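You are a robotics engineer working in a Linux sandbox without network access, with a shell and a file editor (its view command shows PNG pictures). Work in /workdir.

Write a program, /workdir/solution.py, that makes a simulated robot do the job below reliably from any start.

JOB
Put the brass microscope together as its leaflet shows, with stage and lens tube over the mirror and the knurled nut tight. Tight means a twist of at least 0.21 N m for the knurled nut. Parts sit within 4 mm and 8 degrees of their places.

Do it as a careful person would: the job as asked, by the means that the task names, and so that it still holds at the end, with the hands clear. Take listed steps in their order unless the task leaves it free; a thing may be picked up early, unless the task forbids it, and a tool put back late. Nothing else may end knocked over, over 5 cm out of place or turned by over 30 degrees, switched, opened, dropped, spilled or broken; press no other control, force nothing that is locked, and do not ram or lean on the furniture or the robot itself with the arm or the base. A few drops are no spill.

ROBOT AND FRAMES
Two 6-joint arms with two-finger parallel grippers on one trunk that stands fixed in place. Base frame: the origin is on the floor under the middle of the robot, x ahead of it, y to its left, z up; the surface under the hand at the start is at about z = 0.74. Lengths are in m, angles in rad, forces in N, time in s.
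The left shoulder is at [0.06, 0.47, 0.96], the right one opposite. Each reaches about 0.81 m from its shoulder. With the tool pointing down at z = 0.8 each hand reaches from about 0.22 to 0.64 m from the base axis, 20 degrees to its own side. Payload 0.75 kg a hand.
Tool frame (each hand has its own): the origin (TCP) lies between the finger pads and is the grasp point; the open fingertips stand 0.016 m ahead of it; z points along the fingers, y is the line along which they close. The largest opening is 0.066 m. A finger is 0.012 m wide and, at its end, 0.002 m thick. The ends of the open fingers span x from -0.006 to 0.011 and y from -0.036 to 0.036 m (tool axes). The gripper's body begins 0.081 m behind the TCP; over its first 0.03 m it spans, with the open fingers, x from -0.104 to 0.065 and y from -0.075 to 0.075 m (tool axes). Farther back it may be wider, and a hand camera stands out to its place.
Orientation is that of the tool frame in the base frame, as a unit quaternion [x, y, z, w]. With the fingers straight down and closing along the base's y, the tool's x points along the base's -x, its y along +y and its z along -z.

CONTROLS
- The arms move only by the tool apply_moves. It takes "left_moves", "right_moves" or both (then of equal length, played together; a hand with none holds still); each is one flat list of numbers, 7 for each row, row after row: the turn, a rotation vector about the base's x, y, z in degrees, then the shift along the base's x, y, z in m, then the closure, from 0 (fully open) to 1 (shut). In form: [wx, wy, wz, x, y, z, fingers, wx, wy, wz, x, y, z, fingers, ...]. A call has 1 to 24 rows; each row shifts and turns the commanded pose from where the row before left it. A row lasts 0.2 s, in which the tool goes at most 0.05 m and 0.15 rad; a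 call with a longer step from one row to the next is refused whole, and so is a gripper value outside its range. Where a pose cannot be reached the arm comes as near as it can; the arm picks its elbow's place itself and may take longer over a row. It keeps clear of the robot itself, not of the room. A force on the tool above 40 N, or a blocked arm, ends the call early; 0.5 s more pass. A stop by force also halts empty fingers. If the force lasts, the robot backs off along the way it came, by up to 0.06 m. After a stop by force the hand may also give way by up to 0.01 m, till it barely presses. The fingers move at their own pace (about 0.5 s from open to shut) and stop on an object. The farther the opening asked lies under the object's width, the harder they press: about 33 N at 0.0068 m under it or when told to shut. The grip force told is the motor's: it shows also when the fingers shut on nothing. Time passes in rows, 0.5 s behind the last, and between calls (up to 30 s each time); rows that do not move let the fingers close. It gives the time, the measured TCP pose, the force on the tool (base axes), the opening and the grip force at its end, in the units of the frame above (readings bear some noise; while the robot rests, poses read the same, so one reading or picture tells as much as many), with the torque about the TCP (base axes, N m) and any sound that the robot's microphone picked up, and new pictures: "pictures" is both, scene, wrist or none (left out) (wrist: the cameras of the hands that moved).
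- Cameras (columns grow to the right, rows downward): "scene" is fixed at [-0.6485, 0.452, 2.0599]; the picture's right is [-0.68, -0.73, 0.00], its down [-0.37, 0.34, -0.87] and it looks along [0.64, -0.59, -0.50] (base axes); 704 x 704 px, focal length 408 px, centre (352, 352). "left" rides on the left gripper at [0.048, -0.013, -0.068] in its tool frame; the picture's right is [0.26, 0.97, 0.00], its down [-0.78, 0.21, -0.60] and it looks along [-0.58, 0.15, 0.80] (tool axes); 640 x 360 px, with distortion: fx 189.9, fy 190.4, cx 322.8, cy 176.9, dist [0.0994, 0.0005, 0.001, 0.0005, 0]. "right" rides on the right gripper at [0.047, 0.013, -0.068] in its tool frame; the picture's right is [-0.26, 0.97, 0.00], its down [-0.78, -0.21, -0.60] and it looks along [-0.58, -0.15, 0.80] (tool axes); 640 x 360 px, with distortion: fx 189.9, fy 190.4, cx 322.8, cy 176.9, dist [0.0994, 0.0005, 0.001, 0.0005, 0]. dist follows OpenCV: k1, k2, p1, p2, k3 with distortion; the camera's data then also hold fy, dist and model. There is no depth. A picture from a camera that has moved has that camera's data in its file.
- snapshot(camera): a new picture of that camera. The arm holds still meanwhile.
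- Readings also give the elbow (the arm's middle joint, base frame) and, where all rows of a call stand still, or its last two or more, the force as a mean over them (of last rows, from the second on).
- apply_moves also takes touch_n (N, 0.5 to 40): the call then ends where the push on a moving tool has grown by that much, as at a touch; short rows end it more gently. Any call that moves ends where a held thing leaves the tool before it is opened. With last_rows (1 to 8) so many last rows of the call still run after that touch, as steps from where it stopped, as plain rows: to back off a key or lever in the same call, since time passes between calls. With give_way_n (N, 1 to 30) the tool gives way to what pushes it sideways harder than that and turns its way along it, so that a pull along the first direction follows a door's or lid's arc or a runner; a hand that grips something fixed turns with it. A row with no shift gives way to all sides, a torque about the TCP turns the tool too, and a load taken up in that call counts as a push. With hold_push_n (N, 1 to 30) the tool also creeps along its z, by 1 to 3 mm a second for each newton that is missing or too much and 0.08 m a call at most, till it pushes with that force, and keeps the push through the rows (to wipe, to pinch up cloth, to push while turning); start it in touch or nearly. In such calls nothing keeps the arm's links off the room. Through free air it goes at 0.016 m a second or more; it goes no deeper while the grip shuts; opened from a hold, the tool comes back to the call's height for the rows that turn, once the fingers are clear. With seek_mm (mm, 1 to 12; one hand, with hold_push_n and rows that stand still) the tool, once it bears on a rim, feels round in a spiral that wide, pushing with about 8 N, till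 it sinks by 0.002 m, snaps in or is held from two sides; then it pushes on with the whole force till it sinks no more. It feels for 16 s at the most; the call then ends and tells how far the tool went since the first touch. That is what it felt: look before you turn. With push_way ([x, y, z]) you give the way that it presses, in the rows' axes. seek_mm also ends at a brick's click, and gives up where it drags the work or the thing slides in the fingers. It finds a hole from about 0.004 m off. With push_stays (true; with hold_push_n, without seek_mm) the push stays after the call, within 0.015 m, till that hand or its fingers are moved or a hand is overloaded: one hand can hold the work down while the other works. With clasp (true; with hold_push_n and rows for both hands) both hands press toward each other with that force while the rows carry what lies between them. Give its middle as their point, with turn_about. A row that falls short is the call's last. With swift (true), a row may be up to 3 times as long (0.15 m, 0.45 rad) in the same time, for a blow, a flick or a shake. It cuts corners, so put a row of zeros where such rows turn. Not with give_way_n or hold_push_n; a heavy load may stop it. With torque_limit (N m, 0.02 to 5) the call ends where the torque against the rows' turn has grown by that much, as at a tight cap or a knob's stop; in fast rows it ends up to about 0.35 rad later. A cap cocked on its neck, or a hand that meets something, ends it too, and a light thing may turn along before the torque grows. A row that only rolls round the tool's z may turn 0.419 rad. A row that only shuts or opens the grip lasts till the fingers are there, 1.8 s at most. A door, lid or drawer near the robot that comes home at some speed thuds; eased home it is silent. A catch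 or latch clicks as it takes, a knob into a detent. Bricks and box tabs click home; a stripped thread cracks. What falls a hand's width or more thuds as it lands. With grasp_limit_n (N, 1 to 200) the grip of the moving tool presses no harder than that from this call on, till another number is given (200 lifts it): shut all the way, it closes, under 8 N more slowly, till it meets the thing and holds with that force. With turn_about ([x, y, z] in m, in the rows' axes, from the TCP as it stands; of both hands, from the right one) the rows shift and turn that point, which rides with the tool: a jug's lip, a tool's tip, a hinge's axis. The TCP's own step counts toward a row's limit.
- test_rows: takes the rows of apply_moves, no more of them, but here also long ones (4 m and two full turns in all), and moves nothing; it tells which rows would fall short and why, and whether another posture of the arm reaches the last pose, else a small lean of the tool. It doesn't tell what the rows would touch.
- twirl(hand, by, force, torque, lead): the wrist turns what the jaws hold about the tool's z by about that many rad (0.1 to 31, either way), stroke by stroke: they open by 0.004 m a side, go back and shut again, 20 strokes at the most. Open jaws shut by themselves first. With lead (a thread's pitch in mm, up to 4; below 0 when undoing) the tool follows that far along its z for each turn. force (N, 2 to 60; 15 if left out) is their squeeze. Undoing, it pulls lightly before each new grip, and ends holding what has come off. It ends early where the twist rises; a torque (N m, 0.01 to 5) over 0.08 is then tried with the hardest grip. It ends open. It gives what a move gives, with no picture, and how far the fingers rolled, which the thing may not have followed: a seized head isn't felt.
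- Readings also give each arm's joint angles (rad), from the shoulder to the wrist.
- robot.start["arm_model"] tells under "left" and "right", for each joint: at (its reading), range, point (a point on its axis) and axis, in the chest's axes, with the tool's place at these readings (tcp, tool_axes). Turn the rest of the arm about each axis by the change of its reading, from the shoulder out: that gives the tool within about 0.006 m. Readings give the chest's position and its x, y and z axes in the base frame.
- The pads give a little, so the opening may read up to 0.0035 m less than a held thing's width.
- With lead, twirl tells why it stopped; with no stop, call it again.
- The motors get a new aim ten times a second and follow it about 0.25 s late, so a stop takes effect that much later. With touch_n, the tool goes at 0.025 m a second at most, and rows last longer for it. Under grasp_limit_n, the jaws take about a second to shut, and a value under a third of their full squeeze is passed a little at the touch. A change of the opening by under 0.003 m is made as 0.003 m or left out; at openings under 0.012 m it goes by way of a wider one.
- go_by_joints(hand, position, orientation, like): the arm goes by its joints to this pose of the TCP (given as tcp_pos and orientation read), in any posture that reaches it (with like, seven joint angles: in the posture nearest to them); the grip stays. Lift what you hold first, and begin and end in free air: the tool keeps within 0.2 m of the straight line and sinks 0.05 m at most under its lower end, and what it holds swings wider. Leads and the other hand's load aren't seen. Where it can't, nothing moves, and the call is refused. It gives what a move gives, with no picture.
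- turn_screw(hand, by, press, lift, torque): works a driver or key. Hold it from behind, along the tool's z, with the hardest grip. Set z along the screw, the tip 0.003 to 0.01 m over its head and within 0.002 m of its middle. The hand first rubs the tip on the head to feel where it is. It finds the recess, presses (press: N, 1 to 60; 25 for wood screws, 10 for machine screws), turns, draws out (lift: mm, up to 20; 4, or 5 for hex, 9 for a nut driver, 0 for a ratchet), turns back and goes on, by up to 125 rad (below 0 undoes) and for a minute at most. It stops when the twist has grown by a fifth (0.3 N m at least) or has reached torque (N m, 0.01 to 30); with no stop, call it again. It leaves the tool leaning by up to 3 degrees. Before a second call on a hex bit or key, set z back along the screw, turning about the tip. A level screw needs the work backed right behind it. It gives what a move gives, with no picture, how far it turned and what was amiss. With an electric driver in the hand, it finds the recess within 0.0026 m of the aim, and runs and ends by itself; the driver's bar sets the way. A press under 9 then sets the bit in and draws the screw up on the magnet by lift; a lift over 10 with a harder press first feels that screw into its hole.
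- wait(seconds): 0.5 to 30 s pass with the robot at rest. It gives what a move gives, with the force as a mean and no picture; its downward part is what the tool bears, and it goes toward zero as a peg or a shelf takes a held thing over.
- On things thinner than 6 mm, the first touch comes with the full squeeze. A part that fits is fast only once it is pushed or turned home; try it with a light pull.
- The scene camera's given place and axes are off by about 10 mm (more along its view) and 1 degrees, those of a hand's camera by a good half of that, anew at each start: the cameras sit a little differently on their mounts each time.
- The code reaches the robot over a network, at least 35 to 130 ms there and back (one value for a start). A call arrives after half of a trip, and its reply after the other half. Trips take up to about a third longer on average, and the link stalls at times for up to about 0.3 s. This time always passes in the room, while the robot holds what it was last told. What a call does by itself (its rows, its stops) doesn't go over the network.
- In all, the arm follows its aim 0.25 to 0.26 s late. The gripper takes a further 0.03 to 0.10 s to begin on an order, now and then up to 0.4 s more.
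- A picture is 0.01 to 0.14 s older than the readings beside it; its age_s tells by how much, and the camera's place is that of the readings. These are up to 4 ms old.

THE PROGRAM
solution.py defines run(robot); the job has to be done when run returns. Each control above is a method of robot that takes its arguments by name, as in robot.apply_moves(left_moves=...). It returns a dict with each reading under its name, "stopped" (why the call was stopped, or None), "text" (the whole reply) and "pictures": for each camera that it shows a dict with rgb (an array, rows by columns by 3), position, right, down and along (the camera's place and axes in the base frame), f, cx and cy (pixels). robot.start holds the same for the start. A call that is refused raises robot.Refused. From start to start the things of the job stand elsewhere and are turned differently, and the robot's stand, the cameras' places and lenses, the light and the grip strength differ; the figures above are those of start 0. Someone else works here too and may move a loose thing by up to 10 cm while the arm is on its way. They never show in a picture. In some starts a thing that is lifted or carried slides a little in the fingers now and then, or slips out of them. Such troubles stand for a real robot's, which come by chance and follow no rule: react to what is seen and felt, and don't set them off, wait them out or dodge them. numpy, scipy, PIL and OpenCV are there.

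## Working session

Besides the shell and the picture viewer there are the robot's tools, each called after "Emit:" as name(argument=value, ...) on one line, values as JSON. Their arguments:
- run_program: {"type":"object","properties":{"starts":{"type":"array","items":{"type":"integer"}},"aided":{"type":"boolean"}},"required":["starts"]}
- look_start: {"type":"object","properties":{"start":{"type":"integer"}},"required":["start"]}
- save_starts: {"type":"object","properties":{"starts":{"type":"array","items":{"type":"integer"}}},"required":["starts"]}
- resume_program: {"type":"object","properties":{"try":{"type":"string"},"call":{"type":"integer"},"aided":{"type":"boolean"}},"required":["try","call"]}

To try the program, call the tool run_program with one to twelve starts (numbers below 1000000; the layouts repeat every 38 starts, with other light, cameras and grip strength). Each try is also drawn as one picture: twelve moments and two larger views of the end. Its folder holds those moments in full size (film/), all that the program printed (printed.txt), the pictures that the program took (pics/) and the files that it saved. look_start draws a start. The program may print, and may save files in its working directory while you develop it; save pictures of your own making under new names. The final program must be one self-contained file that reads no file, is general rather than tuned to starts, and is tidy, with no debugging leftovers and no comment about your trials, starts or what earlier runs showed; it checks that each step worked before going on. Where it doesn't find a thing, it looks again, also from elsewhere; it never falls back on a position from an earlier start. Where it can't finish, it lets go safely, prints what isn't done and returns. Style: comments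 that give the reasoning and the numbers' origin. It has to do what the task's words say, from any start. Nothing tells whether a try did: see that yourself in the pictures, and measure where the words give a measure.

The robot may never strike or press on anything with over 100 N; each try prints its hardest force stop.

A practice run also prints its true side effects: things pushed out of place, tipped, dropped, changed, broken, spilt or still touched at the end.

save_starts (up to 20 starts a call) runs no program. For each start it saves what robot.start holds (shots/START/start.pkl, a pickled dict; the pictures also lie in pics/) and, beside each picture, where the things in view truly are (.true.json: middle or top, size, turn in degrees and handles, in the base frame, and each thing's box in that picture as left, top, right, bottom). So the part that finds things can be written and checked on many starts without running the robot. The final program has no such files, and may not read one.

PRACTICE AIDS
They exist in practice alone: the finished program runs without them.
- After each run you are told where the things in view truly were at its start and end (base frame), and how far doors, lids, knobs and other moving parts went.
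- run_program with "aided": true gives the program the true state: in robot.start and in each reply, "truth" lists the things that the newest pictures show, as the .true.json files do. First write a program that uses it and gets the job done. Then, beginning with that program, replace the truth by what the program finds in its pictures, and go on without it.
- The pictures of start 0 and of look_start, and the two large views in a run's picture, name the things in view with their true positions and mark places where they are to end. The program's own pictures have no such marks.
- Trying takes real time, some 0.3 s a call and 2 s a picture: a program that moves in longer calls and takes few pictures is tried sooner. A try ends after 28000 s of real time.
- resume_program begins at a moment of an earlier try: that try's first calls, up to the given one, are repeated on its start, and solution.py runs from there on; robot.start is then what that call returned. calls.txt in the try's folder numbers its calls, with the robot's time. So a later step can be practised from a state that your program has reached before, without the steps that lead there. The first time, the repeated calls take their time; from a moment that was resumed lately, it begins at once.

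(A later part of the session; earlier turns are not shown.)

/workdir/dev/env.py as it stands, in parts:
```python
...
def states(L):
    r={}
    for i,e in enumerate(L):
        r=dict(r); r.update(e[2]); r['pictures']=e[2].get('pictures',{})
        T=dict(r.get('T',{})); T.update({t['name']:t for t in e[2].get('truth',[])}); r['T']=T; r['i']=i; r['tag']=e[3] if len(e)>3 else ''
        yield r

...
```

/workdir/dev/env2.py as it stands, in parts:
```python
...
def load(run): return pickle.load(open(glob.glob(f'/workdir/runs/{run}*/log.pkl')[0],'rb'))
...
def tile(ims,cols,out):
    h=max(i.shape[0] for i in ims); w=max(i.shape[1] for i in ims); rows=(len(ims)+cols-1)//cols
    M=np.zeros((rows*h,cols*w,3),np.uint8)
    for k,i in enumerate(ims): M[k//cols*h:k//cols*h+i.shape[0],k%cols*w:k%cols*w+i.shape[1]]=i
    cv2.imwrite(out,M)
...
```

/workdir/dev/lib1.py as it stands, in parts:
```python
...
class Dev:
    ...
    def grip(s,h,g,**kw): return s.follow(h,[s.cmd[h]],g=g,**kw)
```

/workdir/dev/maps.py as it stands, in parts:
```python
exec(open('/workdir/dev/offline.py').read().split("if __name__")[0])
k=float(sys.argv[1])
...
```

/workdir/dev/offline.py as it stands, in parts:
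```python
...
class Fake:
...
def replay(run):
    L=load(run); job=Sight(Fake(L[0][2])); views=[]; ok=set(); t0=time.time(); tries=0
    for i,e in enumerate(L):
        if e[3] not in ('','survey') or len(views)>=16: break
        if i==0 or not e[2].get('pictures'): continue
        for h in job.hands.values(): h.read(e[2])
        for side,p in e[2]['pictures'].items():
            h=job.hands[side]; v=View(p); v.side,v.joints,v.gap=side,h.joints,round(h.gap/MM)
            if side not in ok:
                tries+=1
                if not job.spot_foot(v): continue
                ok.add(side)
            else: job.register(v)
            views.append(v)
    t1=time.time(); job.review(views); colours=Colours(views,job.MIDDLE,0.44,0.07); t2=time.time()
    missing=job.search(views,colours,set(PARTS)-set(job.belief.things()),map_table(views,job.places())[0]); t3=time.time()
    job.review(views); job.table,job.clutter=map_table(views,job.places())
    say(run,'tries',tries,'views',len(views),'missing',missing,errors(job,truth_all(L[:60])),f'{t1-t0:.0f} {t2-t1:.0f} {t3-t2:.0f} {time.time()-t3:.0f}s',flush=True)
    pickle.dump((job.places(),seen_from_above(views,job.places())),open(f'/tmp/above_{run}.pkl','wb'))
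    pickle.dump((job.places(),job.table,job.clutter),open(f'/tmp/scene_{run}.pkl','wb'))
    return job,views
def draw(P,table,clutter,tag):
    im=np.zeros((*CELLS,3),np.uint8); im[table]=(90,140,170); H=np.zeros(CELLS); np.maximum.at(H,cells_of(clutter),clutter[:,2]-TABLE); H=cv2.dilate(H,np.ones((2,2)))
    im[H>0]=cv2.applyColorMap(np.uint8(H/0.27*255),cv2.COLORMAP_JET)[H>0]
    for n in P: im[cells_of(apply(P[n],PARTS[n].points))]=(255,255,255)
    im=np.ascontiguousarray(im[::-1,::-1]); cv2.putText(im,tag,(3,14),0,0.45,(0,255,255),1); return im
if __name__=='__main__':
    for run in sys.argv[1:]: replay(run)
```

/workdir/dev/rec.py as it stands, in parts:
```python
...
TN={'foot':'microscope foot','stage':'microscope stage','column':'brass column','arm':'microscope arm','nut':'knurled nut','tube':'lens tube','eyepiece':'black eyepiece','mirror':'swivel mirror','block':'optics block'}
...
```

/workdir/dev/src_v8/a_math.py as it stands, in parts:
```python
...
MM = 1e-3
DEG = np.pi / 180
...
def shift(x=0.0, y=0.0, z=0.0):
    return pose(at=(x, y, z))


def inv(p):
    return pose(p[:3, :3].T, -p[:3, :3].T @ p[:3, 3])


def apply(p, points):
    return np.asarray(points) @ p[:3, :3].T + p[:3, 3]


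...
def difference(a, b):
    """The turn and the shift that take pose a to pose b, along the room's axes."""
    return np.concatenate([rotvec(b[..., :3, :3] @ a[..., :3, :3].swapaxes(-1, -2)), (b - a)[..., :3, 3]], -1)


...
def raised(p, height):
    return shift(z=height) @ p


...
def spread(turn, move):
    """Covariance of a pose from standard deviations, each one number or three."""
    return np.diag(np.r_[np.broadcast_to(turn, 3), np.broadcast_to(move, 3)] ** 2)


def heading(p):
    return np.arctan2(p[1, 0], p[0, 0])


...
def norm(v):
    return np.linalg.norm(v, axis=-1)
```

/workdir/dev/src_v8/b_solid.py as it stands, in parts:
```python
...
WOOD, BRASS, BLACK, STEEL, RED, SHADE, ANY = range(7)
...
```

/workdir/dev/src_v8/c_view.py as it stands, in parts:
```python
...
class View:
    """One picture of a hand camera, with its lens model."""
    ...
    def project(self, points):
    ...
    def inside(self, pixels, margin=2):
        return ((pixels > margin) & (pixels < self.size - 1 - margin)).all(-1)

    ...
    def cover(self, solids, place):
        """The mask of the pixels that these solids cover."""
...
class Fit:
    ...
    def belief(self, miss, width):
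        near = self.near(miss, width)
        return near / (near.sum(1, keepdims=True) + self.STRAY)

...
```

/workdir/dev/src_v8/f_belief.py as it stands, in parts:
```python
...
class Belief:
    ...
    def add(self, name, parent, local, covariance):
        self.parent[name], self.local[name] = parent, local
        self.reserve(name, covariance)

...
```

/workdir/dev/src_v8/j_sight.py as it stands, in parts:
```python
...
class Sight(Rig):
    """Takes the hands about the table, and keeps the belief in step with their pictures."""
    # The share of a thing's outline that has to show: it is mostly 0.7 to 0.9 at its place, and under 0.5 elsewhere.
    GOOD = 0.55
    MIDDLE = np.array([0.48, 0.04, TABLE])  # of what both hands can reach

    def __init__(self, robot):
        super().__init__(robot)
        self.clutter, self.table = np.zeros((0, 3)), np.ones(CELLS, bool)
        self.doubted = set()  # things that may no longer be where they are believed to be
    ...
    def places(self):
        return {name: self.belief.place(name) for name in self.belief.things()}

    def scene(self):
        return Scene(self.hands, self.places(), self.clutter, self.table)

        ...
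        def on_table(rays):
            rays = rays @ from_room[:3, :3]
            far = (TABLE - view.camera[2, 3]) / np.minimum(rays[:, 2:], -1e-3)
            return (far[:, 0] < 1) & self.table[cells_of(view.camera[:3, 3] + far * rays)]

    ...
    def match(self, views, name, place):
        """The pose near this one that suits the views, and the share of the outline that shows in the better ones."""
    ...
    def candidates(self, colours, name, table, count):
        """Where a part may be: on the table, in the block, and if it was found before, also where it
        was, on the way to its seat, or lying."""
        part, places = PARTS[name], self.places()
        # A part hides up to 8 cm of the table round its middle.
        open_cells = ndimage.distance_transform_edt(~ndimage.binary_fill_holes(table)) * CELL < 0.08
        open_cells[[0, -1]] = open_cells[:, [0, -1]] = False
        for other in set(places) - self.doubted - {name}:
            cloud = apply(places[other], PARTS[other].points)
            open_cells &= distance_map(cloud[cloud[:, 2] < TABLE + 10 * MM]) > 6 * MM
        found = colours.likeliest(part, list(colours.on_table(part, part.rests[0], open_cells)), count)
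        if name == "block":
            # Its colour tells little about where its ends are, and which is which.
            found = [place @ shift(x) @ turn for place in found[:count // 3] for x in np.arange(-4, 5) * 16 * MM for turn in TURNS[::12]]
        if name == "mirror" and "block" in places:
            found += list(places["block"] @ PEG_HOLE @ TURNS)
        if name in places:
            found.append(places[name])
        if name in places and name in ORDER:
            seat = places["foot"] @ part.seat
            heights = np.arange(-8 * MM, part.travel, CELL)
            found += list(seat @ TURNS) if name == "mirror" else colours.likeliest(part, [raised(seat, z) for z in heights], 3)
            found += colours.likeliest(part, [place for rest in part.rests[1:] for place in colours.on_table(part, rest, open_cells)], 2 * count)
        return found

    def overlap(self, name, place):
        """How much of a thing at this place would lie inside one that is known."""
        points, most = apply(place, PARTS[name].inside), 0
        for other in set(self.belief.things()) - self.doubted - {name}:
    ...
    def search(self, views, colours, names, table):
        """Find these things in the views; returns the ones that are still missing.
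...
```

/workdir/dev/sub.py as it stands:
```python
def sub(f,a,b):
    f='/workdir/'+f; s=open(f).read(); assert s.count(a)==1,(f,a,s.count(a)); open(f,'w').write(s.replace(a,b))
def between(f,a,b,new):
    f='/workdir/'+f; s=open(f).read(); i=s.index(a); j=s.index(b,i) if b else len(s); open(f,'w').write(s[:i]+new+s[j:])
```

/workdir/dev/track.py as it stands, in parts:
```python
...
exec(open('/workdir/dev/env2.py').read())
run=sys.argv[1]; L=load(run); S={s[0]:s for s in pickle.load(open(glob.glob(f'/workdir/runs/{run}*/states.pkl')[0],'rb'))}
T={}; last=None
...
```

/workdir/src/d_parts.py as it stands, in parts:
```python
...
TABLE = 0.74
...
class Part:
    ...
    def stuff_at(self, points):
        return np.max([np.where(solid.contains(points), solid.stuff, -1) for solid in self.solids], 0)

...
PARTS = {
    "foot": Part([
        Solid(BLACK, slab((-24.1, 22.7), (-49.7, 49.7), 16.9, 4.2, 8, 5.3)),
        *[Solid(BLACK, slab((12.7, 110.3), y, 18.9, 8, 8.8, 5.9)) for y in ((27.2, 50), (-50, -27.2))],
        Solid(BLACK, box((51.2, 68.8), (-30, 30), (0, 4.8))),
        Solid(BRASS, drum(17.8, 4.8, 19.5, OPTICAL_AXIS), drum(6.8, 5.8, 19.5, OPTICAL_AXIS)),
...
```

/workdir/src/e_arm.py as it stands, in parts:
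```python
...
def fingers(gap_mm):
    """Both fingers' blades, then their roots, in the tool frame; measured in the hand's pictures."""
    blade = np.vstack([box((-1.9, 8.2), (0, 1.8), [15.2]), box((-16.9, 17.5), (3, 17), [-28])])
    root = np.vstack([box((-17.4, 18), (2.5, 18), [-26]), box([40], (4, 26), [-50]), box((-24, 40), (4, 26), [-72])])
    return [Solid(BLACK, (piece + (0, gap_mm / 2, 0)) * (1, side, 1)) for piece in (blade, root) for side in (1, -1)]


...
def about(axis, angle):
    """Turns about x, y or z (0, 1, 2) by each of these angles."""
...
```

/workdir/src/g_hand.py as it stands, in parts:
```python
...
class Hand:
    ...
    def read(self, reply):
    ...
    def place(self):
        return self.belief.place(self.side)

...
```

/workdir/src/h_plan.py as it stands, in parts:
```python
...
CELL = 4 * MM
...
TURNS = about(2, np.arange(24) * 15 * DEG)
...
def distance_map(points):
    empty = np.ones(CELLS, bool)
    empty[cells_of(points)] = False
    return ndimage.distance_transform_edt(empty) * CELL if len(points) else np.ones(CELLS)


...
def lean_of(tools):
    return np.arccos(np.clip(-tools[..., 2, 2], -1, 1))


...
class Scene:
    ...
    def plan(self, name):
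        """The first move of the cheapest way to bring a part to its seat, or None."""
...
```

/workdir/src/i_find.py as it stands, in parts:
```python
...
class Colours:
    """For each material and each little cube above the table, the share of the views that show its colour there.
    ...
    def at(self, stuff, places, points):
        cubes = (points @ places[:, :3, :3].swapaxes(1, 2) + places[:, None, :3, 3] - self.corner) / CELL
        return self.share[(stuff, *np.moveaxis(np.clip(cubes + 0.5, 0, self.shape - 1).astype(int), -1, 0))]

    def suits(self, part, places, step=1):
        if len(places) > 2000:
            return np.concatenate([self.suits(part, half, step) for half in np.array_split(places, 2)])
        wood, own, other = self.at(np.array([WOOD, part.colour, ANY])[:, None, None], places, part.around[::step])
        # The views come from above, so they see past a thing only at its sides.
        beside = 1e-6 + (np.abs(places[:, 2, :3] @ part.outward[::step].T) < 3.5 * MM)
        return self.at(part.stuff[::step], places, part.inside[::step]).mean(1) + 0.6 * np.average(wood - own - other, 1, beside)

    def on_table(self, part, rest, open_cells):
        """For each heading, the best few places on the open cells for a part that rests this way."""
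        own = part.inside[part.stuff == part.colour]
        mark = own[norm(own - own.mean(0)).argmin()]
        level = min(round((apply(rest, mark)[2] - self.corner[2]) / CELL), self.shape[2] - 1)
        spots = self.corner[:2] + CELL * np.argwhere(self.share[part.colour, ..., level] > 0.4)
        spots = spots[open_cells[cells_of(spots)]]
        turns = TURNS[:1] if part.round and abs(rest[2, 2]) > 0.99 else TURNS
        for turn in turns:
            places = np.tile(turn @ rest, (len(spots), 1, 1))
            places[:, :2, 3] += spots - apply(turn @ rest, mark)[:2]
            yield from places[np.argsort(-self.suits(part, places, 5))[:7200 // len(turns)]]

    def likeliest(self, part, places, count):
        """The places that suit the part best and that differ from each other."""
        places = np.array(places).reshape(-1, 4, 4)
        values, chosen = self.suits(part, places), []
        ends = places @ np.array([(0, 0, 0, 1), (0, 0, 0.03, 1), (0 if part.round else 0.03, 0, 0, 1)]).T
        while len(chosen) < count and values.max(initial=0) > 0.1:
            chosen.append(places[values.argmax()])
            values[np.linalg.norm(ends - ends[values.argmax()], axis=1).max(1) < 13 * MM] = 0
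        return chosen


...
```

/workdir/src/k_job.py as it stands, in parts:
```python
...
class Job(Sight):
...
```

```bash
cd /workdir; cp -r src dev/src_v9; python3 - <<'E'
exec(open('dev/sub.py').read())
sub('src/j_sight.py','''        """Where a part may be: on the table, in the block, and if it was found before, also where it
        was, on the way to its seat, or lying."""''','''        """Where a part may be: on the table, in the block, and if it was found before, also where it
        was, on the way to its seat, or lying on the table or on the block."""''')
sub('src/j_sight.py','''            found += colours.likeliest(part, [place for rest in part.rests[1:] for place in colours.on_table(part, rest, open_cells)], 2 * count)
''','''            found += colours.likeliest(part, [place for rest in part.rests[1:] for place in colours.on_table(part, rest, open_cells)], 2 * count)
            if "block" in places:
                top = distance_map(apply(places["block"], PARTS["block"].points)) < 2 * CELL
                rests = [raised(rest, PARTS["block"].height) for rest in part.rests]
                found += colours.likeliest(part, [place for rest in rests for place in colours.on_table(part, rest, top)], count)
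''')
E
cat > dev/refind.py <<'E'
# replay a find_again of a logged run: refind.py RUN first_call last_call name
exec(open('/workdir/dev/offline.py').read().split("if __name__")[0])
print=builtins.print
run,a,b,name=sys.argv[1],int(sys.argv[2]),int(sys.argv[3]),sys.argv[4]
job0,_=replay(run)
L=load(run); S=pickle.load(open(glob.glob(f'/workdir/runs/{run}*/states.pkl')[0],'rb'))
job=job0; views=[]; seen=set()
for i,side,gap,P,par,out,T in S:
    if a<=i<=b and i not in seen and side in L[i][2].get('pictures',{}):
        seen.add(i); v=View(L[i][2]['pictures'][side]); v.side,v.gap=side,gap
        v.camera=P[side+' camera']; v.tool=inv(v.camera)@P[side]
        v.hidden=v.fingers=cv2.dilate(v.cover(fingers(gap),v.tool),np.ones((7,7),np.uint8)); views.append(v); PP,TT=P,T
for n in PARTS:
    if n in PP: job.belief.add(n,None,PP[n],spread(0.01,0.001))
job.doubted={name}; print(len(views),'views',TT[TN[name]])
mid=np.r_[PP[name][:2,3],TABLE]; t=time.time()
colours=Colours(views,mid,0.24,0.22)
print('missing',job.search(views,colours,{name},job.table),job.belief.place(name),job.belief.parent[name],time.time()-t)
for h in job.hands.values(): h.holds=None
t=time.time(); m=job.scene().plan(name); print(m and (m.hand.side,m.onto,m.cost,lean_of(m.start.place@m.grip.tool)/DEG,lean_of(m.end.place@m.grip.tool)/DEG,m.grip.hold.risk,m.blockers),time.time()-t)
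cv2.imwrite('/tmp/map.png',cv2.resize(draw(job.places(),job.table,job.clutter,run),None,fx=3,fy=3,interpolation=0))
tile([v.rgb[...,::-1] for v in views[:6]],2,'/tmp/views.png')
E
export OMP_NUM_THREADS=1 OPENBLAS_NUM_THREADS=1
(python3 dev/refind.py 032_start23 110 127 mirror > /tmp/a.txt 2>&1 &  python3 dev/refind.py 032_start27 103 120 mirror > /tmp/b.txt 2>&1; wait); cat /tmp/a.txt /tmp/b.txt
```

```text
    cand 4 nut 0.93 [ 304.34 -168.27  740.  ] [0. 0. 1.] -39 0
    cand 4 eyepiece 0.93 [527.23 114.34 740.  ] [0. 0. 1.] 66 0
    cand 4 eyepiece 0.92 [527.24 114.15 740.  ] [0. 0. 1.] 90 0
    cand 4 nut 0.91 [ 304.79 -166.97  740.  ] [0. 0. 1.] 37 0
    cand 4 block 0.90 [484.07 -82.82 740.  ] [0. 0. 1.] 176 0
    cand 4 stage 0.89 [412.07 145.87 740.  ] [0. 0. 1.] 162 0
    cand 4 block 0.88 [483.96 -82.73 740.  ] [0. 0. 1.] 176 0
    cand 4 stage 0.88 [412.2  145.82 740.  ] [0. 0. 1.] 162 0
    cand 4 column 0.88 [323.05  29.95 740.  ] [0. 0. 1.] -176 0
    cand 4 arm 0.83 [511.97 240.99 740.  ] [0. 0. 1.] -52 0
    cand 4 block 0.83 [484.24 -83.01 740.  ] [0. 0. 1.] -3 0
    cand 4 tube 0.78 [ 596.81 -211.    740.  ] [0. 0. 1.] -164 0
    cand 4 tube 0.78 [ 598.28 -212.36  740.  ] [0. 0. 1.] -103 0
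    cand 4 tube 0.78 [ 597.31 -211.33  740.  ] [0. 0. 1.] 131 0
    cand 4 block 0.74 [485.25 -83.07 740.  ] [0. 0. 1.] -4 0
    cand 4 nut 0.59 [513.01 241.51 740.  ] [0. 0. 1.] -92 0.92
    cand 4 column 0.58 [544.98 190.06 740.  ] [0. 0. 1.] 51 0.65
    cand 4 nut 0.49 [322.32  29.76 740.  ] [0. 0. 1.] -18 0.72
    cand 4 eyepiece 0.48 [714.91  -4.64 740.  ] [0. 0. 1.] 104 0
    cand 4 arm 0.47 [549.74 190.93 740.  ] [0. 0. 1.] 125 0
    cand 4 arm 0.47 [555.9  194.76 740.  ] [0. 0. 1.] 141 0
    cand 4 eyepiece 0.47 [708.91  13.65 740.  ] [0. 0. 1.] 123 0
    cand 4 block 0.46 [536.01 -86.2  740.  ] [0. 0. 1.] -4 0
    cand 4 mirror 0.68 [428.74 -79.88 760.71] [-0.03  0.02  1.  ] -168 0.12
    cand 4 mirror 0.68 [428.62 -79.67 761.92] [-0.03  0.02  1.  ] -169 0.11
    cand 4 mirror 0.68 [428.69 -79.29 761.65] [-0.03  0.    1.  ] -170 0.12
    cand 4 mirror 0.67 [428.86 -79.74 761.11] [-0.03  0.01  1.  ] -169 0.12
    cand 4 mirror 0.67 [428.14 -79.68 759.76] [-0.02  0.02  1.  ] -169 0.12
    cand 4 mirror 0.51 [429.01 -81.31 760.71] [-0.    0.1   0.99] -151 0.14
    cand 4 mirror 0.48 [428.21 -78.76 759.63] [-0.02 -0.06  1.  ] 168 0.14
032_start23 tries 3 views 16 missing set() foo 2,1,0° blo 3,1,0° mir 4,0,-0° sta 2,1,0° col 3,0 arm 3,2,0° nut 3,-1 tub 4,0 eye 3,1 2 2 12 3s
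5 views {'name': 'swivel mirror', 'centre': [0.457, -0.076, 0.783], 'size': [0.039, 0.028, 0.045], 'yaw': -68.0, 'tilt': 76, 'foot_top_z': [0.763, 0.803]}
missing {'mirror'} [[-0.96  0.2   0.21  0.42]
 [-0.19 -0.98  0.05 -0.08]
 [ 0.22  0.01  0.98  0.8 ]
 [ 0.    0.    0.    1.  ]] None 16.446397066116333
('right', 'seat', np.float64(0.3515049044942874), np.float64(7.395615100573676), np.float64(20.02001743963274), 0.0, set()) 0.37278270721435547
    cand 4 eyepiece 0.94 [501.94  69.83 740.  ] [0. 0. 1.] 116 0
    cand 4 eyepiece 0.93 [501.93  69.87 740.  ] [0. 0. 1.] 56 0
    cand 4 block 0.90 [ 366.77 -204.8   740.  ] [0. 0. 1.] -161 0
    cand 4 block 0.90 [ 366.76 -204.82  740.  ] [0. 0. 1.] -161 0
    cand 4 block 0.90 [ 366.77 -204.75  740.  ] [0. 0. 1.] -161 0
    cand 4 nut 0.90 [ 495.28 -185.    740.  ] [0. 0. 1.] 146 0
    cand 4 stage 0.89 [267.99 195.48 740.  ] [0. 0. 1.] -37 0
    cand 4 column 0.87 [268.39  41.59 740.  ] [0. 0. 1.] -100 0
    cand 4 block 0.85 [ 366.69 -204.8   740.  ] [0. 0. 1.] 19 0
    cand 4 block 0.85 [ 366.64 -204.79  740.  ] [0. 0. 1.] 19 0
    cand 4 arm 0.83 [524.48 185.67 740.  ] [0. 0. 1.] -33 0
    cand 4 block 0.83 [ 366.75 -204.86  740.  ] [0. 0. 1.] 19 0
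    cand 4 arm 0.81 [523.7  184.91 740.  ] [0. 0. 1.] -33 0
    cand 4 tube 0.75 [ 284.7  -113.95  740.  ] [0. 0. 1.] -119 0
    cand 4 tube 0.75 [ 284.5  -114.08  740.  ] [0. 0. 1.] -130 0
    cand 4 nut 0.61 [269.33  41.35 740.  ] [0. 0. 1.] -64 0.66
    cand 4 eyepiece 0.56 [643.74 -94.51 740.  ] [0. 0. 1.] -171 0
    cand 4 nut 0.56 [524.17 184.24 740.  ] [0. 0. 1.] -26 0.92
    cand 4 block 0.53 [ 416.03 -188.91  740.  ] [0. 0. 1.] 19 0
    cand 4 arm 0.53 [576.77 152.55 740.  ] [0. 0. 1.] 147 0
    cand 4 block 0.51 [ 341.22 -214.03  740.  ] [0. 0. 1.] 19 0
    cand 4 block 0.50 [ 322.19 -220.36  740.  ] [0. 0. 1.] -161 0
    cand 4 block 0.50 [ 339.5  -215.25  740.  ] [0. 0. 1.] -161 0
    cand 4 stage 0.49 [279.88 113.67 740.  ] [0. 0. 1.] 53 0
    cand 4 block 0.49 [ 415.81 -188.97  740.  ] [0. 0. 1.] -161 0.02
    cand 4 block 0.48 [ 322.14 -219.97  740.  ] [0. 0. 1.] 19 0
    cand 4 block 0.48 [ 422.   -186.88  740.  ] [0. 0. 1.] 19 0.01
    cand 4 block 0.48 [ 399.17 -194.67  740.  ] [0. 0. 1.] -161 0
    cand 4 block 0.48 [ 398.79 -194.67  740.  ] [0. 0. 1.] 19 0
    cand 4 block 0.45 [ 424.95 -185.9   740.  ] [0. 0. 1.] -161 0.03
    cand 4 mirror 0.75 [ 312.76 -223.7   760.24] [ 0.   -0.02  1.  ] -147 0.12
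    cand 4 mirror 0.75 [ 312.4  -224.2   759.98] [ 0.01 -0.01  1.  ] -146 0.12
    cand 4 mirror 0.75 [ 312.55 -224.09  760.03] [ 0.01 -0.01  1.  ] -146 0.12
    cand 4 mirror 0.75 [ 313.25 -224.18  760.49] [0.01 0.   1.  ] -144 0.12
    cand 4 mirror 0.68 [ 312.25 -223.35  760.17] [ 0.   -0.03  1.  ] -154 0.12
    cand 4 mirror 0.57 [ 314.25 -223.15  760.37] [ 0.01 -0.06  1.  ] -168 0.12
    cand 4 mirror 0.55 [ 313.22 -223.49  761.06] [-0.  0.  1.] 34 0.12
    cand 4 mirror 0.54 [ 314.13 -223.01  761.86] [ 0.02 -0.01  1.  ] 31 0.11
    cand 4 mirror 0.54 [ 313.79 -223.97  760.86] [ 0.   -0.01  1.  ] 36 0.12
    cand 4 mirror 0.47 [ 312.69 -222.92  761.03] [-0.    0.03  1.  ] 17 0.12
    cand 4 mirror 0.46 [ 312.99 -225.25  759.22] [-0.   -0.02  1.  ] 172 0.13
032_start27 tries 4 views 16 missing set() foo 2,-0,-0° blo 2,0,0° mir 2,-0,0° sta 2,1,0° col 1,0 arm 2,-0,0° nut 1,-1 tub 1,-0 eye 2,-0 2 2 15 3s
5 views {'name': 'swivel mirror', 'centre': [0.344, -0.221, 0.783], 'size': [0.039, 0.028, 0.045], 'yaw': -97.0, 'tilt': 76, 'foot_top_z': [0.763, 0.803]}
    cand 4 mirror 0.62 [ 273.53 -453.47  740.  ] [0. 0. 1.] -162 0
    cand 4 mirror 0.60 [ 275.57 -471.93  742.15] [0.   0.66 0.75] -168 0
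    cand 4 mirror 0.51 [ 271.91 -427.56  742.15] [ 0.   -0.66  0.75] 177 0
    cand 4 mirror 0.62 [ 273.53 -453.47  740.  ] [0. 0. 1.] -162 0
    cand 4 mirror 0.60 [ 275.57 -471.93  742.15] [0.   0.66 0.75] -168 0
    cand 4 mirror 0.51 [ 271.91 -427.56  742.15] [ 0.   -0.66  0.75] 177 0
    cand 10 mirror 0.62 [ 273.53 -453.47  740.  ] [0. 0. 1.] -162 0
    cand 10 mirror 0.60 [ 275.57 -471.93  742.15] [0.   0.66 0.75] -168 0
    cand 10 mirror 0.52 [ 269.36 -428.85  759.3 ] [ 0. -1.  0.] -179 0
    cand 10 mirror 0.51 [ 271.91 -427.56  742.15] [ 0.   -0.66  0.75] 177 0
missing set() [[-0.95  0.3   0.    0.27]
 [-0.3  -0.95  0.   -0.45]
 [ 0.    0.    1.    0.74]
 [ 0.    0.    0.    1.  ]] None 16.295236349105835
('right', 'block', np.float64(2.983130949724001), np.float64(10.000000000000012), np.float64(9.87531613043566), 0.0, set()) 0.4541738033294678
```

```bash
cd /workdir; export OMP_NUM_THREADS=1; cat > /tmp/c.py <<'E'
exec(open('/workdir/dev/env2.py').read())
ims=[]
for run,a,b,c in (('032_start23',110,127,(0.457,-0.076,0.783)),('032_start27',103,120,(0.344,-0.221,0.783))):
    L=load(run); S=pickle.load(open(glob.glob(f'/workdir/runs/{run}*/states.pkl')[0],'rb')); k=0
    for i,side,gap,P,par,out,T in S:
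        if a<=i<=b and side in L[i][2].get('pictures',{}) and k<4:
            v=View(L[i][2]['pictures'][side]); px=v.project(apply(inv(P[side+' camera']),np.array(c))); k+=1
            ims.append(cv2.resize(cv2.getRectSubPix(v.rgb[...,::-1].copy(),(80,80),tuple(px)),None,fx=4,fy=4,interpolation=cv2.INTER_CUBIC))
tile(ims,4,'/tmp/o.png')
for r in PARTS['mirror'].rests: print(r[2],np.degrees(np.arccos(r[2,2])))
E
python3 /tmp/c.py
```

```text
[0.   0.   1.   0.74] 0.0
[ 0.97 -0.06  0.25  0.74] 75.6056298358966
[-0.87 -0.   -0.49  0.76] 119.06196673260831
[-0.9  -0.13  0.41  0.74] 65.64248943297491
[-0.35 -0.   -0.94  0.78] 159.50857764869676
[ 0.   -1.    0.    0.76] 90.0
[0.   1.   0.   0.76] 90.0
[ 0.   -0.66  0.75  0.74] 41.13185679132216
[0.   0.66 0.75 0.74] 41.13185679132216
```

View /tmp/o.png

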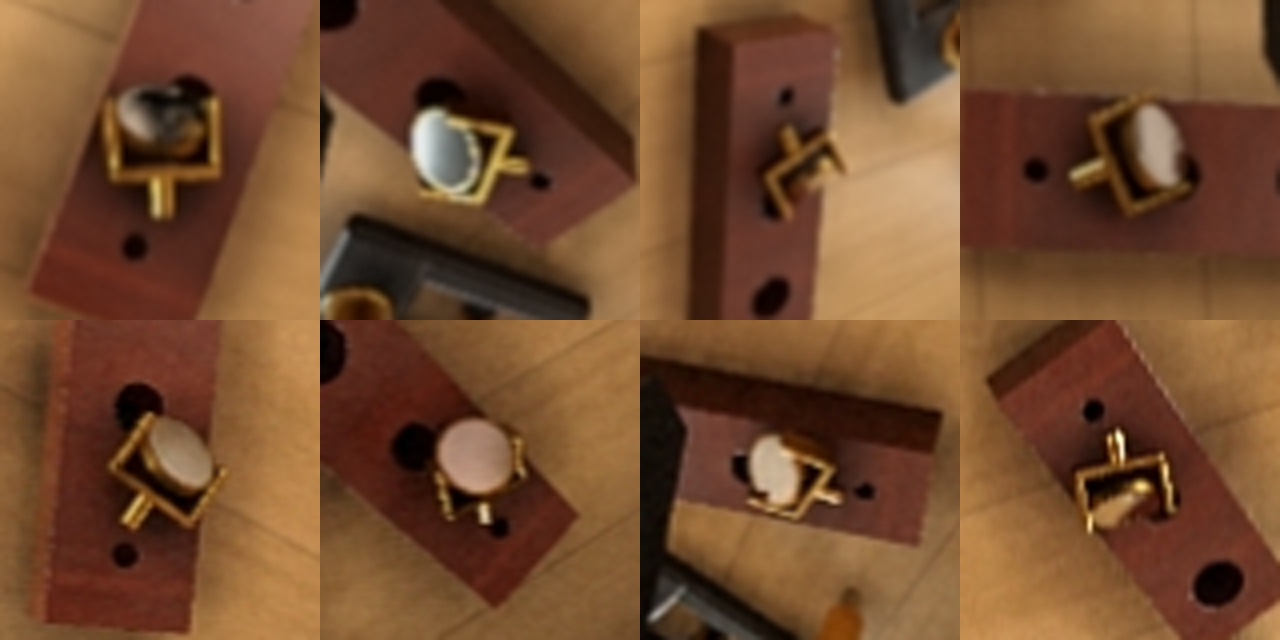

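```bash
cd /workdir; export OMP_NUM_THREADS=1 OPENBLAS_NUM_THREADS=1; cat > dev/refind.py <<'E'
# replay a find_again of a logged run
exec(open('/workdir/dev/offline.py').read().split("if __name__")[0])
import os
def setup(run,a,b,name):
    global print
    L=load(run); S=pickle.load(open(glob.glob(f'/workdir/runs/{run}*/states.pkl')[0],'rb'))
    if not os.path.exists(f'/tmp/scene_{run}.pkl'): replay(run)
    job=Job(Fake(L[0][2])); _,job.table,job.clutter=pickle.load(open(f'/tmp/scene_{run}.pkl','rb')); views=[]; seen=set()
    for i,side,gap,P,par,out,T in S:
        if a<=i<=b and i not in seen and side in L[i][2].get('pictures',{}):
            seen.add(i); v=View(L[i][2]['pictures'][side]); v.side,v.gap=side,gap
            v.camera=P[side+' camera']; v.tool=inv(v.camera)@P[side]
            v.hidden=v.fingers=cv2.dilate(v.cover(fingers(gap),v.tool),np.ones((7,7),np.uint8)); views.append(v); PP,TT=P,T
    for n in PARTS:
        if n in PP: job.belief.add(n,None,PP[n],spread(0.01,0.001))
    job.doubted={name}; print=builtins.print; print(run,len(views),'views',TT[TN[name]])
    return job,views,Colours(views,np.r_[PP[name][:2,3],TABLE],0.24,0.22),TT[TN[name]]
def again(run,a,b,name):
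    job,views,colours,t=setup(run,a,b,name); t=time.time()
    print('missing',job.search(views,colours,{name},job.table),job.belief.place(name)[:3,3],job.belief.place(name)[2,:3],job.belief.parent[name],time.time()-t)
    t=time.time(); m=job.scene().plan(name); print(m and (m.hand.side,m.onto,m.cost,lean_of(m.start.place@m.grip.tool)/DEG,lean_of(m.end.place@m.grip.tool)/DEG,m.grip.hold.risk,m.blockers),time.time()-t)
if __name__=='__main__': again(sys.argv[1],int(sys.argv[2]),int(sys.argv[3]),sys.argv[4])
E
cat > /tmp/d.py <<'E'
exec(open('/workdir/dev/refind.py').read().split("if __name__=='__main__': again")[0])
for run,a,b,z in (('032_start23',110,127,0.0335),('032_start27',103,120,0.0335),('032_start25',154,171,0)):
    job,views,colours,t=setup(run,a,b,'mirror'); part=PARTS['mirror']; rest=raised(part.rests[1],z)
    c=np.array(t['centre']); mid=(part.body.corners.min(0)+part.body.corners.max(0))/2
    pl=[]
    for turn in TURNS:
        p=turn@rest; p[:2,3]+=c[:2]-apply(p,mid)[:2]
        pl+=[shift(x,y)@p for x in np.arange(-3,4)*0.002 for y in np.arange(-3,4)*0.002]
    pl=np.array(pl); s=colours.suits(part,pl); o=np.argsort(-s)[:3]
    own=part.inside[part.stuff==part.colour]; mark=own[norm(own-own.mean(0)).argmin()]
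    for k in o: 
        sc,pp=job.match(views,'mirror',pl[k]); print(s[k],round(heading(pl[k])/DEG),pl[k][:3,3],'mark',colours.at(np.array([BRASS]),pl[k][None],mark[None]),'match',sc,pp[2,:3],job.overlap('mirror',pp))
    print(np.sort(colours.at(part.stuff,pl[o[0]][None],part.inside)[0])[::10])
E
python3 /tmp/d.py
```

```text
032_start23 5 views {'name': 'swivel mirror', 'centre': [0.457, -0.076, 0.783], 'size': [0.039, 0.028, 0.045], 'yaw': -68.0, 'tilt': 76, 'foot_top_z': [0.763, 0.803]}
0.3017086201468985 -46 [ 0.47 -0.09  0.78] mark [[0.16]] match 0.4166156310568778 [ 0.97 -0.06  0.25] 0
0.2895685713423445 -46 [ 0.47 -0.09  0.78] mark [[0.03]] match 0.42877860857391376 [ 0.97 -0.06  0.25] 0
0.28198622161681414 -46 [ 0.47 -0.09  0.78] mark [[0.03]] match 0.4130812764083852 [ 0.97 -0.06  0.25] 0
[0.02 0.02 0.02 0.05 0.12 0.14 0.17 0.23 0.28 0.29 0.4  0.51]
032_start27 5 views {'name': 'swivel mirror', 'centre': [0.344, -0.221, 0.783], 'size': [0.039, 0.028, 0.045], 'yaw': -97.0, 'tilt': 76, 'foot_top_z': [0.763, 0.803]}
0.21214666175185398 -166 [ 0.32 -0.22  0.78] mark [[0.02]] match 0.6771535720685056 [ 0.98 -0.06  0.21] 0.008333333333333333
0.2096378761491346 -166 [ 0.32 -0.22  0.78] mark [[0.02]] match 0.6813676616685794 [ 0.97 -0.07  0.21] 0
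0.20462060389913855 -166 [ 0.32 -0.22  0.78] mark [[0.03]] match 0.6794747214296752 [ 0.98 -0.07  0.21] 0
[0.02 0.02 0.03 0.03 0.03 0.06 0.1  0.16 0.18 0.21 0.3  0.48]
    cand 4 eyepiece 0.92 [291.32  48.16 740.  ] [0. 0. 1.] -113 0
    cand 4 eyepiece 0.92 [291.52  48.34 740.  ] [0. 0. 1.] -177 0
    cand 4 column 0.91 [ 342.83 -106.29  740.  ] [0. 0. 1.] -95 0
    cand 4 block 0.90 [ 452.87 -213.33  740.  ] [0. 0. 1.] -143 0
    cand 4 block 0.90 [ 452.91 -213.28  740.  ] [0. 0. 1.] -143 0
    cand 4 nut 0.90 [360.21  48.33 740.  ] [0. 0. 1.] -5 0
    cand 4 stage 0.87 [408.26 227.21 740.  ] [0. 0. 1.] -118 0
    cand 4 arm 0.83 [543.67 135.51 740.  ] [0. 0. 1.] 92 0
    cand 4 block 0.83 [ 453.32 -213.49  740.  ] [0. 0. 1.] 37 0
    cand 4 block 0.83 [ 452.9  -213.35  740.  ] [0. 0. 1.] 37 0
    cand 4 tube 0.75 [ 614.42 -103.9   740.  ] [0. 0. 1.] -23 0
    cand 4 tube 0.74 [ 613.68 -103.6   740.  ] [0. 0. 1.] -24 0
    cand 4 tube 0.74 [ 613.67 -103.77  740.  ] [0. 0. 1.] -17 0
    cand 4 nut 0.66 [543.98 134.11 740.  ] [0. 0. 1.] -11 0.88
    cand 4 stage 0.59 [353.53 124.36 740.  ] [0. 0. 1.] 62 0
    cand 4 stage 0.59 [353.72 124.21 740.  ] [0. 0. 1.] 62 0
    cand 4 block 0.50 [ 473.97 -198.25  740.  ] [0. 0. 1.] 37 0
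    cand 4 block 0.49 [ 499.26 -179.13  740.  ] [0. 0. 1.] 37 0
    cand 4 block 0.49 [ 472.01 -199.98  740.  ] [0. 0. 1.] -143 0
    cand 4 block 0.48 [ 438.62 -224.52  740.  ] [0. 0. 1.] 37 0
    cand 4 block 0.47 [ 496.22 -181.48  740.  ] [0. 0. 1.] -143 0
    cand 4 block 0.47 [ 437.41 -225.11  740.  ] [0. 0. 1.] -143 0
    cand 4 mirror 0.73 [ 407.54 -247.73  760.63] [ 0.01 -0.01  1.  ] -128 0.12
    cand 4 mirror 0.72 [ 408.03 -248.52  760.34] [0.01 0.03 1.  ] -124 0.12
    cand 4 mirror 0.71 [ 407.94 -248.39  760.49] [0.01 0.02 1.  ] -125 0.12
    cand 4 mirror 0.69 [ 408.14 -249.11  760.22] [0.02 0.05 1.  ] -121 0.12
    cand 4 mirror 0.65 [ 407.85 -247.46  760.47] [ 0.   -0.01  1.  ] -136 0.12
    cand 4 mirror 0.57 [ 408.72 -247.22  760.85] [ 0.01 -0.03  1.  ] 52 0.12
    cand 4 mirror 0.56 [ 408.39 -247.95  760.53] [-0.   -0.05  1.  ] 57 0.12
    cand 4 mirror 0.55 [ 408.02 -247.28  760.91] [0. 0. 1.] 49 0.12
    cand 4 mirror 0.50 [ 409.22 -246.94  760.82] [ 0.01 -0.02  1.  ] -161 0.12
    cand 4 mirror 0.49 [ 408.17 -247.66  760.63] [ 0.01 -0.03  1.  ] 71 0.12
    cand 4 mirror 0.47 [ 410.28 -246.72  760.59] [ 0. -0.  1.] 34 0.12
    cand 4 mirror 0.45 [ 408.88 -246.46  759.27] [0.01 0.01 1.  ] -97 0.14
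032_start25 tries 4 views 16 missing set() foo 6,1,0° blo 7,-1,0° mir 6,-2,-0° sta 3,2,1° col 6,-1 arm 5,3,0° nut 5,0 tub 8,1 eye 4,0 2 2 13 3s
032_start25 5 views {'name': 'swivel mirror', 'centre': [0.301, -0.335, 0.749], 'size': [0.039, 0.028, 0.045], 'yaw': -104.0, 'tilt': 76, 'foot_top_z': [0.729, 0.769]}
0.6228886432051501 164 [ 0.28 -0.33  0.74] mark [[0.03]] match 0.726724560478571 [ 0.97 -0.06  0.25] 0
0.6097801581364676 179 [ 0.28 -0.33  0.74] mark [[0.16]] match 0.720932633665827 [ 0.97 -0.06  0.25] 0
0.6028012720413594 164 [ 0.29 -0.33  0.74] mark [[0.24]] match 0.7300126769146988 [ 0.97 -0.06  0.25] 0
[0.02 0.03 0.03 0.03 0.05 0.13 0.18 0.27 0.29 0.4  0.52 0.66]
```

```bash
cd /workdir; export OMP_NUM_THREADS=1 OPENBLAS_NUM_THREADS=1; cat > /tmp/d.py <<'E'
exec(open('/workdir/dev/refind.py').read().split("if __name__=='__main__': again")[0])
part=PARTS['mirror']
pts=np.random.default_rng(0).uniform(part.body.corners.min(0),part.body.corners.max(0),(20000,3)); st=part.stuff_at(pts)
disc=pts[st==ANY][:60]; yoke=pts[(st==BRASS)&((np.abs(pts[:,1])>0.017)|(pts[:,2]<0.0157))][:90]
for run,a,b,z in (('032_start23',110,127,0.0335),('032_start27',103,120,0.0335),('032_start25',154,171,0)):
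    job,views,colours,t=setup(run,a,b,'mirror'); rest=raised(part.rests[1],z)
    c=np.array(t['centre']); mid=(part.body.corners.min(0)+part.body.corners.max(0))/2
    p=about(2,(t['yaw']-90)*DEG)@rest; p[:2,3]+=c[:2]-apply(p,mid)[:2]
    sc,true=job.match(views,'mirror',p); print('true',sc,heading(true)/DEG,true[:3,3]-p[:3,3])
    pl=[]
    for r in part.rests:
      for turn in TURNS:
        p=turn@raised(r,z); p[:2,3]+=c[:2]-apply(p,mid)[:2]
        pl+=[shift(x,y)@p for x in np.arange(-4,5)*0.004 for y in np.arange(-4,5)*0.004]
    pl=np.array(pl); A=lambda s,q: colours.at(np.array([s]),pl,q)
    bare=lambda q: A(WOOD,q)+A(RED,q)
    beside=1e-6+(np.abs(pl[:,2,:3]@part.outward.T)<3.5*MM); av=lambda x:np.average(x,1,beside)
    F={'old':colours.suits(part,pl),
       'yoke':A(BRASS,yoke).mean(1),
       'yoke-disc':A(BRASS,yoke).mean(1)-0.5*bare(disc).mean(1),
       'yoke-disc-ar':A(BRASS,yoke).mean(1)-0.5*bare(disc).mean(1)+0.6*av(bare(part.around)-A(BRASS,part.around)-A(ANY,part.around)),
       'in-bare':-bare(part.inside).mean(1)+0.6*av(bare(part.around)),
       'in+brass':A(BRASS,part.inside).mean(1)-bare(part.inside).mean(1)+0.6*av(bare(part.around)-A(BRASS,part.around)-A(ANY,part.around)),
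       'red':A(BRASS,part.inside).mean(1)+0.6*av(bare(part.around)-A(BRASS,part.around)-A(ANY,part.around)),
       }
    ends=pl@np.array([(0,0,0,1),(0,0,0.03,1),(0.03,0,0,1)]).T
    d=difference(np.broadcast_to(true,pl.shape),pl); good=(norm(d[:,:3])<17*DEG)&(norm((pl@np.r_[mid,1]-true@np.r_[mid,1]))<7*MM)
    for k,v in F.items():
        v=v.copy(); top=v.max(); rank=None; bg=v[good].max()
        for n in range(100):
            j=v.argmax()
            if good[j]: rank=n; break
            v[np.linalg.norm(ends-ends[j],axis=1).max(1)<13*MM]=-9
        print('  ',k,rank,'top %.2f good %.2f'%(top,bg))
E
python3 /tmp/d.py
```

```text
032_start23 5 views {'name': 'swivel mirror', 'centre': [0.457, -0.076, 0.783], 'size': [0.039, 0.028, 0.045], 'yaw': -68.0, 'tilt': 76, 'foot_top_z': [0.763, 0.803]}
true 0.6681113705076787 -144.62717923275247 [0. 0. 0.]
   old None top 0.33 good 0.22
   yoke 3 top 0.34 good 0.31
   yoke-disc 2 top 0.23 good 0.17
   yoke-disc-ar 2 top 0.53 good 0.49
   in-bare 0 top 0.19 good 0.19
   in+brass 0 top 0.34 good 0.34
   red 4 top 0.60 good 0.57
032_start27 5 views {'name': 'swivel mirror', 'centre': [0.344, -0.221, 0.783], 'size': [0.039, 0.028, 0.045], 'yaw': -97.0, 'tilt': 76, 'foot_top_z': [0.763, 0.803]}
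true 0.6851483700745586 -178.75707780504626 [0. 0. 0.]
   old None top 0.26 good 0.20
   yoke 0 top 0.22 good 0.22
   yoke-disc 0 top 0.03 good 0.03
   yoke-disc-ar 0 top 0.35 good 0.35
   in-bare 3 top 0.10 good 0.06
   in+brass 0 top 0.16 good 0.16
   red 0 top 0.52 good 0.52
032_start25 5 views {'name': 'swivel mirror', 'centre': [0.301, -0.335, 0.749], 'size': [0.039, 0.028, 0.045], 'yaw': -104.0, 'tilt': 76, 'foot_top_z': [0.729, 0.769]}
true 0.7170526794812488 178.46124987612683 [ 0.01 -0.    0.  ]
   old 1 top 0.60 good 0.59
   yoke 1 top 0.29 good 0.29
   yoke-disc 2 top 0.15 good 0.12
   yoke-disc-ar 0 top 0.51 good 0.51
   in-bare 0 top 0.15 good 0.15
   in+brass 0 top 0.31 good 0.31
   red 1 top 0.62 good 0.62
```

```bash
cd /workdir; export OMP_NUM_THREADS=1 OPENBLAS_NUM_THREADS=1; python3 - <<'E'
exec(open('dev/sub.py').read())
between('src/i_find.py','''        wood, own, other = self.at(''','''    def on_table(''','''        # Things lie on the table's wood or on the red block.
        grounds = np.array([stuff for stuff in (WOOD, RED) if stuff != part.colour])[:, None, None]
        inside, around = part.inside[::step], part.around[::step]
        within = self.at(part.stuff[::step], places, inside) - self.at(grounds, places, inside).sum(0)
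        past = self.at(grounds, places, around).sum(0) - self.at(np.array([part.colour, ANY])[:, None, None], places, around).sum(0)
        # The views come from above, so they see past a thing only at its sides.
        beside = 1e-6 + (np.abs(places[:, 2, :3] @ part.outward[::step].T) < 3.5 * MM)
        return within.mean(1) + 0.6 * np.average(past, 1, beside)

''')
sub('src/i_find.py','''        spots = self.corner[:2] + CELL * np.argwhere(self.share[part.colour, ..., level] > 0.4)
''','''        # The mirror's own colour shows only in its thin yoke, round its middle.
        shows = ndimage.maximum_filter(self.share[part.colour], 7 if part is PARTS["mirror"] else 1)[..., level] > 0.4
        spots = self.corner[:2] + CELL * np.argwhere(shows)
''')
sub('src/i_find.py','''values.max(initial=0) > 0.1:''','''values.max(initial=0) > 0:''')
E
for a in "032_start23 110 127" "032_start27 103 120" "032_start25 154 171"; do python3 dev/refind.py $a mirror; done
```

```text
032_start23 5 views {'name': 'swivel mirror', 'centre': [0.457, -0.076, 0.783], 'size': [0.039, 0.028, 0.045], 'yaw': -68.0, 'tilt': 76, 'foot_top_z': [0.763, 0.803]}
    cand 4 mirror 0.67 [440.73 -83.33 777.44] [ 0.97 -0.07  0.24] -144 0
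    cand 4 mirror 0.50 [441.21 -85.72 794.39] [-0.86  0.01 -0.51] -156 0.02
    cand 4 mirror 0.48 [437.97 -82.02 796.68] [-0.88 -0.01 -0.48] -162 0
    cand 4 mirror 0.48 [451.49 -98.29 797.04] [-0.87  0.02 -0.49] -113 0
    cand 4 mirror 0.67 [440.73 -83.33 777.44] [ 0.97 -0.07  0.24] -144 0
    cand 4 mirror 0.50 [441.21 -85.72 794.39] [-0.86  0.01 -0.51] -156 0.02
    cand 4 mirror 0.48 [437.97 -82.02 796.68] [-0.88 -0.01 -0.48] -162 0
    cand 4 mirror 0.48 [451.49 -98.29 797.04] [-0.87  0.02 -0.49] -113 0
missing set() [ 0.44 -0.08  0.78] [ 0.97 -0.07  0.24] block 16.964075803756714
('right', 'table', np.float64(4.922920837530057), np.float64(9.76771890013016), np.float64(9.995161300463383), 0.0, set()) 0.9208052158355713
032_start27 5 views {'name': 'swivel mirror', 'centre': [0.344, -0.221, 0.783], 'size': [0.039, 0.028, 0.045], 'yaw': -97.0, 'tilt': 76, 'foot_top_z': [0.763, 0.803]}
    cand 4 mirror 0.67 [ 323.51 -217.19  776.94] [ 0.97 -0.05  0.22] -176 0
    cand 4 mirror 0.67 [ 323.51 -217.19  776.94] [ 0.97 -0.05  0.22] -176 0
missing set() [ 0.32 -0.22  0.78] [ 0.97 -0.05  0.22] block 14.443740606307983
('right', 'seat', np.float64(1.524987504562123), np.float64(42.44416126913415), np.float64(35.02454368070775), 0.0, set()) 0.28986334800720215
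032_start25 5 views {'name': 'swivel mirror', 'centre': [0.301, -0.335, 0.749], 'size': [0.039, 0.028, 0.045], 'yaw': -104.0, 'tilt': 76, 'foot_top_z': [0.729, 0.769]}
missing {'mirror'} [ 0.41 -0.24  0.8 ] [-0.17 -0.05  0.98] None 20.044647693634033
('right', 'seat', np.float64(1.1002229839073536), np.float64(24.909632778545983), np.float64(15.0834575685283), 0.0, set()) 0.39347267150878906
```

```bash
cd /workdir; export OMP_NUM_THREADS=1 OPENBLAS_NUM_THREADS=1; cat > /tmp/d.py <<'E'
exec(open('/workdir/dev/refind.py').read().split("if __name__=='__main__': again")[0])
job,views,colours,t=setup('032_start25',154,171,'mirror'); part=PARTS['mirror']
for p in job.candidates(colours,'mirror',job.table,10)[-32:]: print(p[:3,3]*1000,p[2,:3],round(heading(p)/DEG),colours.suits(part,p[None]))
im=draw(job.places(),job.table,job.clutter,''); cv2.imwrite('/tmp/map.png',cv2.resize(im,None,fx=3,fy=3,interpolation=0))
tile([v.rgb[...,::-1] for v in views[:3]]+[cv2.resize(im,None,fx=1.89,fy=1.89,interpolation=0)],2,'/tmp/o.png')
E
python3 /tmp/d.py
```

```text
032_start25 5 views {'name': 'swivel mirror', 'centre': [0.301, -0.335, 0.749], 'size': [0.039, 0.028, 0.045], 'yaw': -104.0, 'tilt': 76, 'foot_top_z': [0.729, 0.769]}
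[391.31 -89.74 746.18] [0. 0. 1.] 15 [-0.]
[391.31 -89.74 746.18] [0. 0. 1.] 30 [-0.]
[391.31 -89.74 746.18] [0. 0. 1.] 45 [0.]
[391.31 -89.74 746.18] [0. 0. 1.] 60 [-0.05]
[391.31 -89.74 746.18] [ 0. -0.  1.] 75 [-0.05]
[391.31 -89.74 746.18] [ 0. -0.  1.] 90 [-0.08]
[391.31 -89.74 746.18] [ 0. -0.  1.] 105 [-0.07]
[391.31 -89.74 746.18] [ 0. -0.  1.] 120 [-0.06]
[391.31 -89.74 746.18] [ 0. -0.  1.] 135 [-0.06]
[391.31 -89.74 746.18] [ 0. -0.  1.] 150 [-0.06]
[391.31 -89.74 746.18] [-0. -0.  1.] 165 [-0.05]
[391.31 -89.74 746.18] [-0. -0.  1.] 180 [-0.03]
[618.83 -93.11 742.15] [ 0.   -0.66  0.75] -15 [0.63]
[621.35 -93.21 742.15] [0.   0.66 0.75] 165 [0.62]
[619.95 -59.8  742.15] [0.   0.66 0.75] 0 [0.61]
[632.61 -98.38 759.3 ] [0. 1. 0.] -150 [0.6]
[626.99 -95.57 742.15] [0.   0.66 0.75] -165 [0.6]
[623.7  -57.09 759.3 ] [0. 1. 0.] -15 [0.59]
[616.43 -98.09 759.3 ] [ 0. -1.  0.] -15 [0.59]
[631.7  -95.73 759.3 ] [ 0. -1.  0.] 15 [0.58]
[612.19 -89.81 742.15] [0.   0.66 0.75] 135 [0.58]
[ 612.55 -104.11  742.15] [0.   0.66 0.75] 150 [0.58]
[637.74 -63.31 759.3 ] [0. 1. 0.] -45 [0.57]
[613.63 -58.44 759.3 ] [0. 1. 0.] 30 [0.57]
[612.58 -78.46 742.15] [0.   0.66 0.75] 120 [0.56]
[615.75 -75.47 777.97] [-0.35 -0.   -0.94] -180 [0.56]
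[ 608.43 -114.09  759.3 ] [ 0. -1.  0.] -15 [0.55]
[614.54 -53.09 759.3 ] [ 0. -1.  0.] -165 [0.55]
[601.8 -87.  759.3] [ 0. -1.  0.] -75 [0.54]
[610.59 -90.46 742.15] [ 0.   -0.66  0.75] -45 [0.54]
[615.07 -63.88 742.15] [0.   0.66 0.75] 30 [0.54]
[606.36 -64.83 742.96] [-0.9  -0.13  0.41] -49 [0.54]
```

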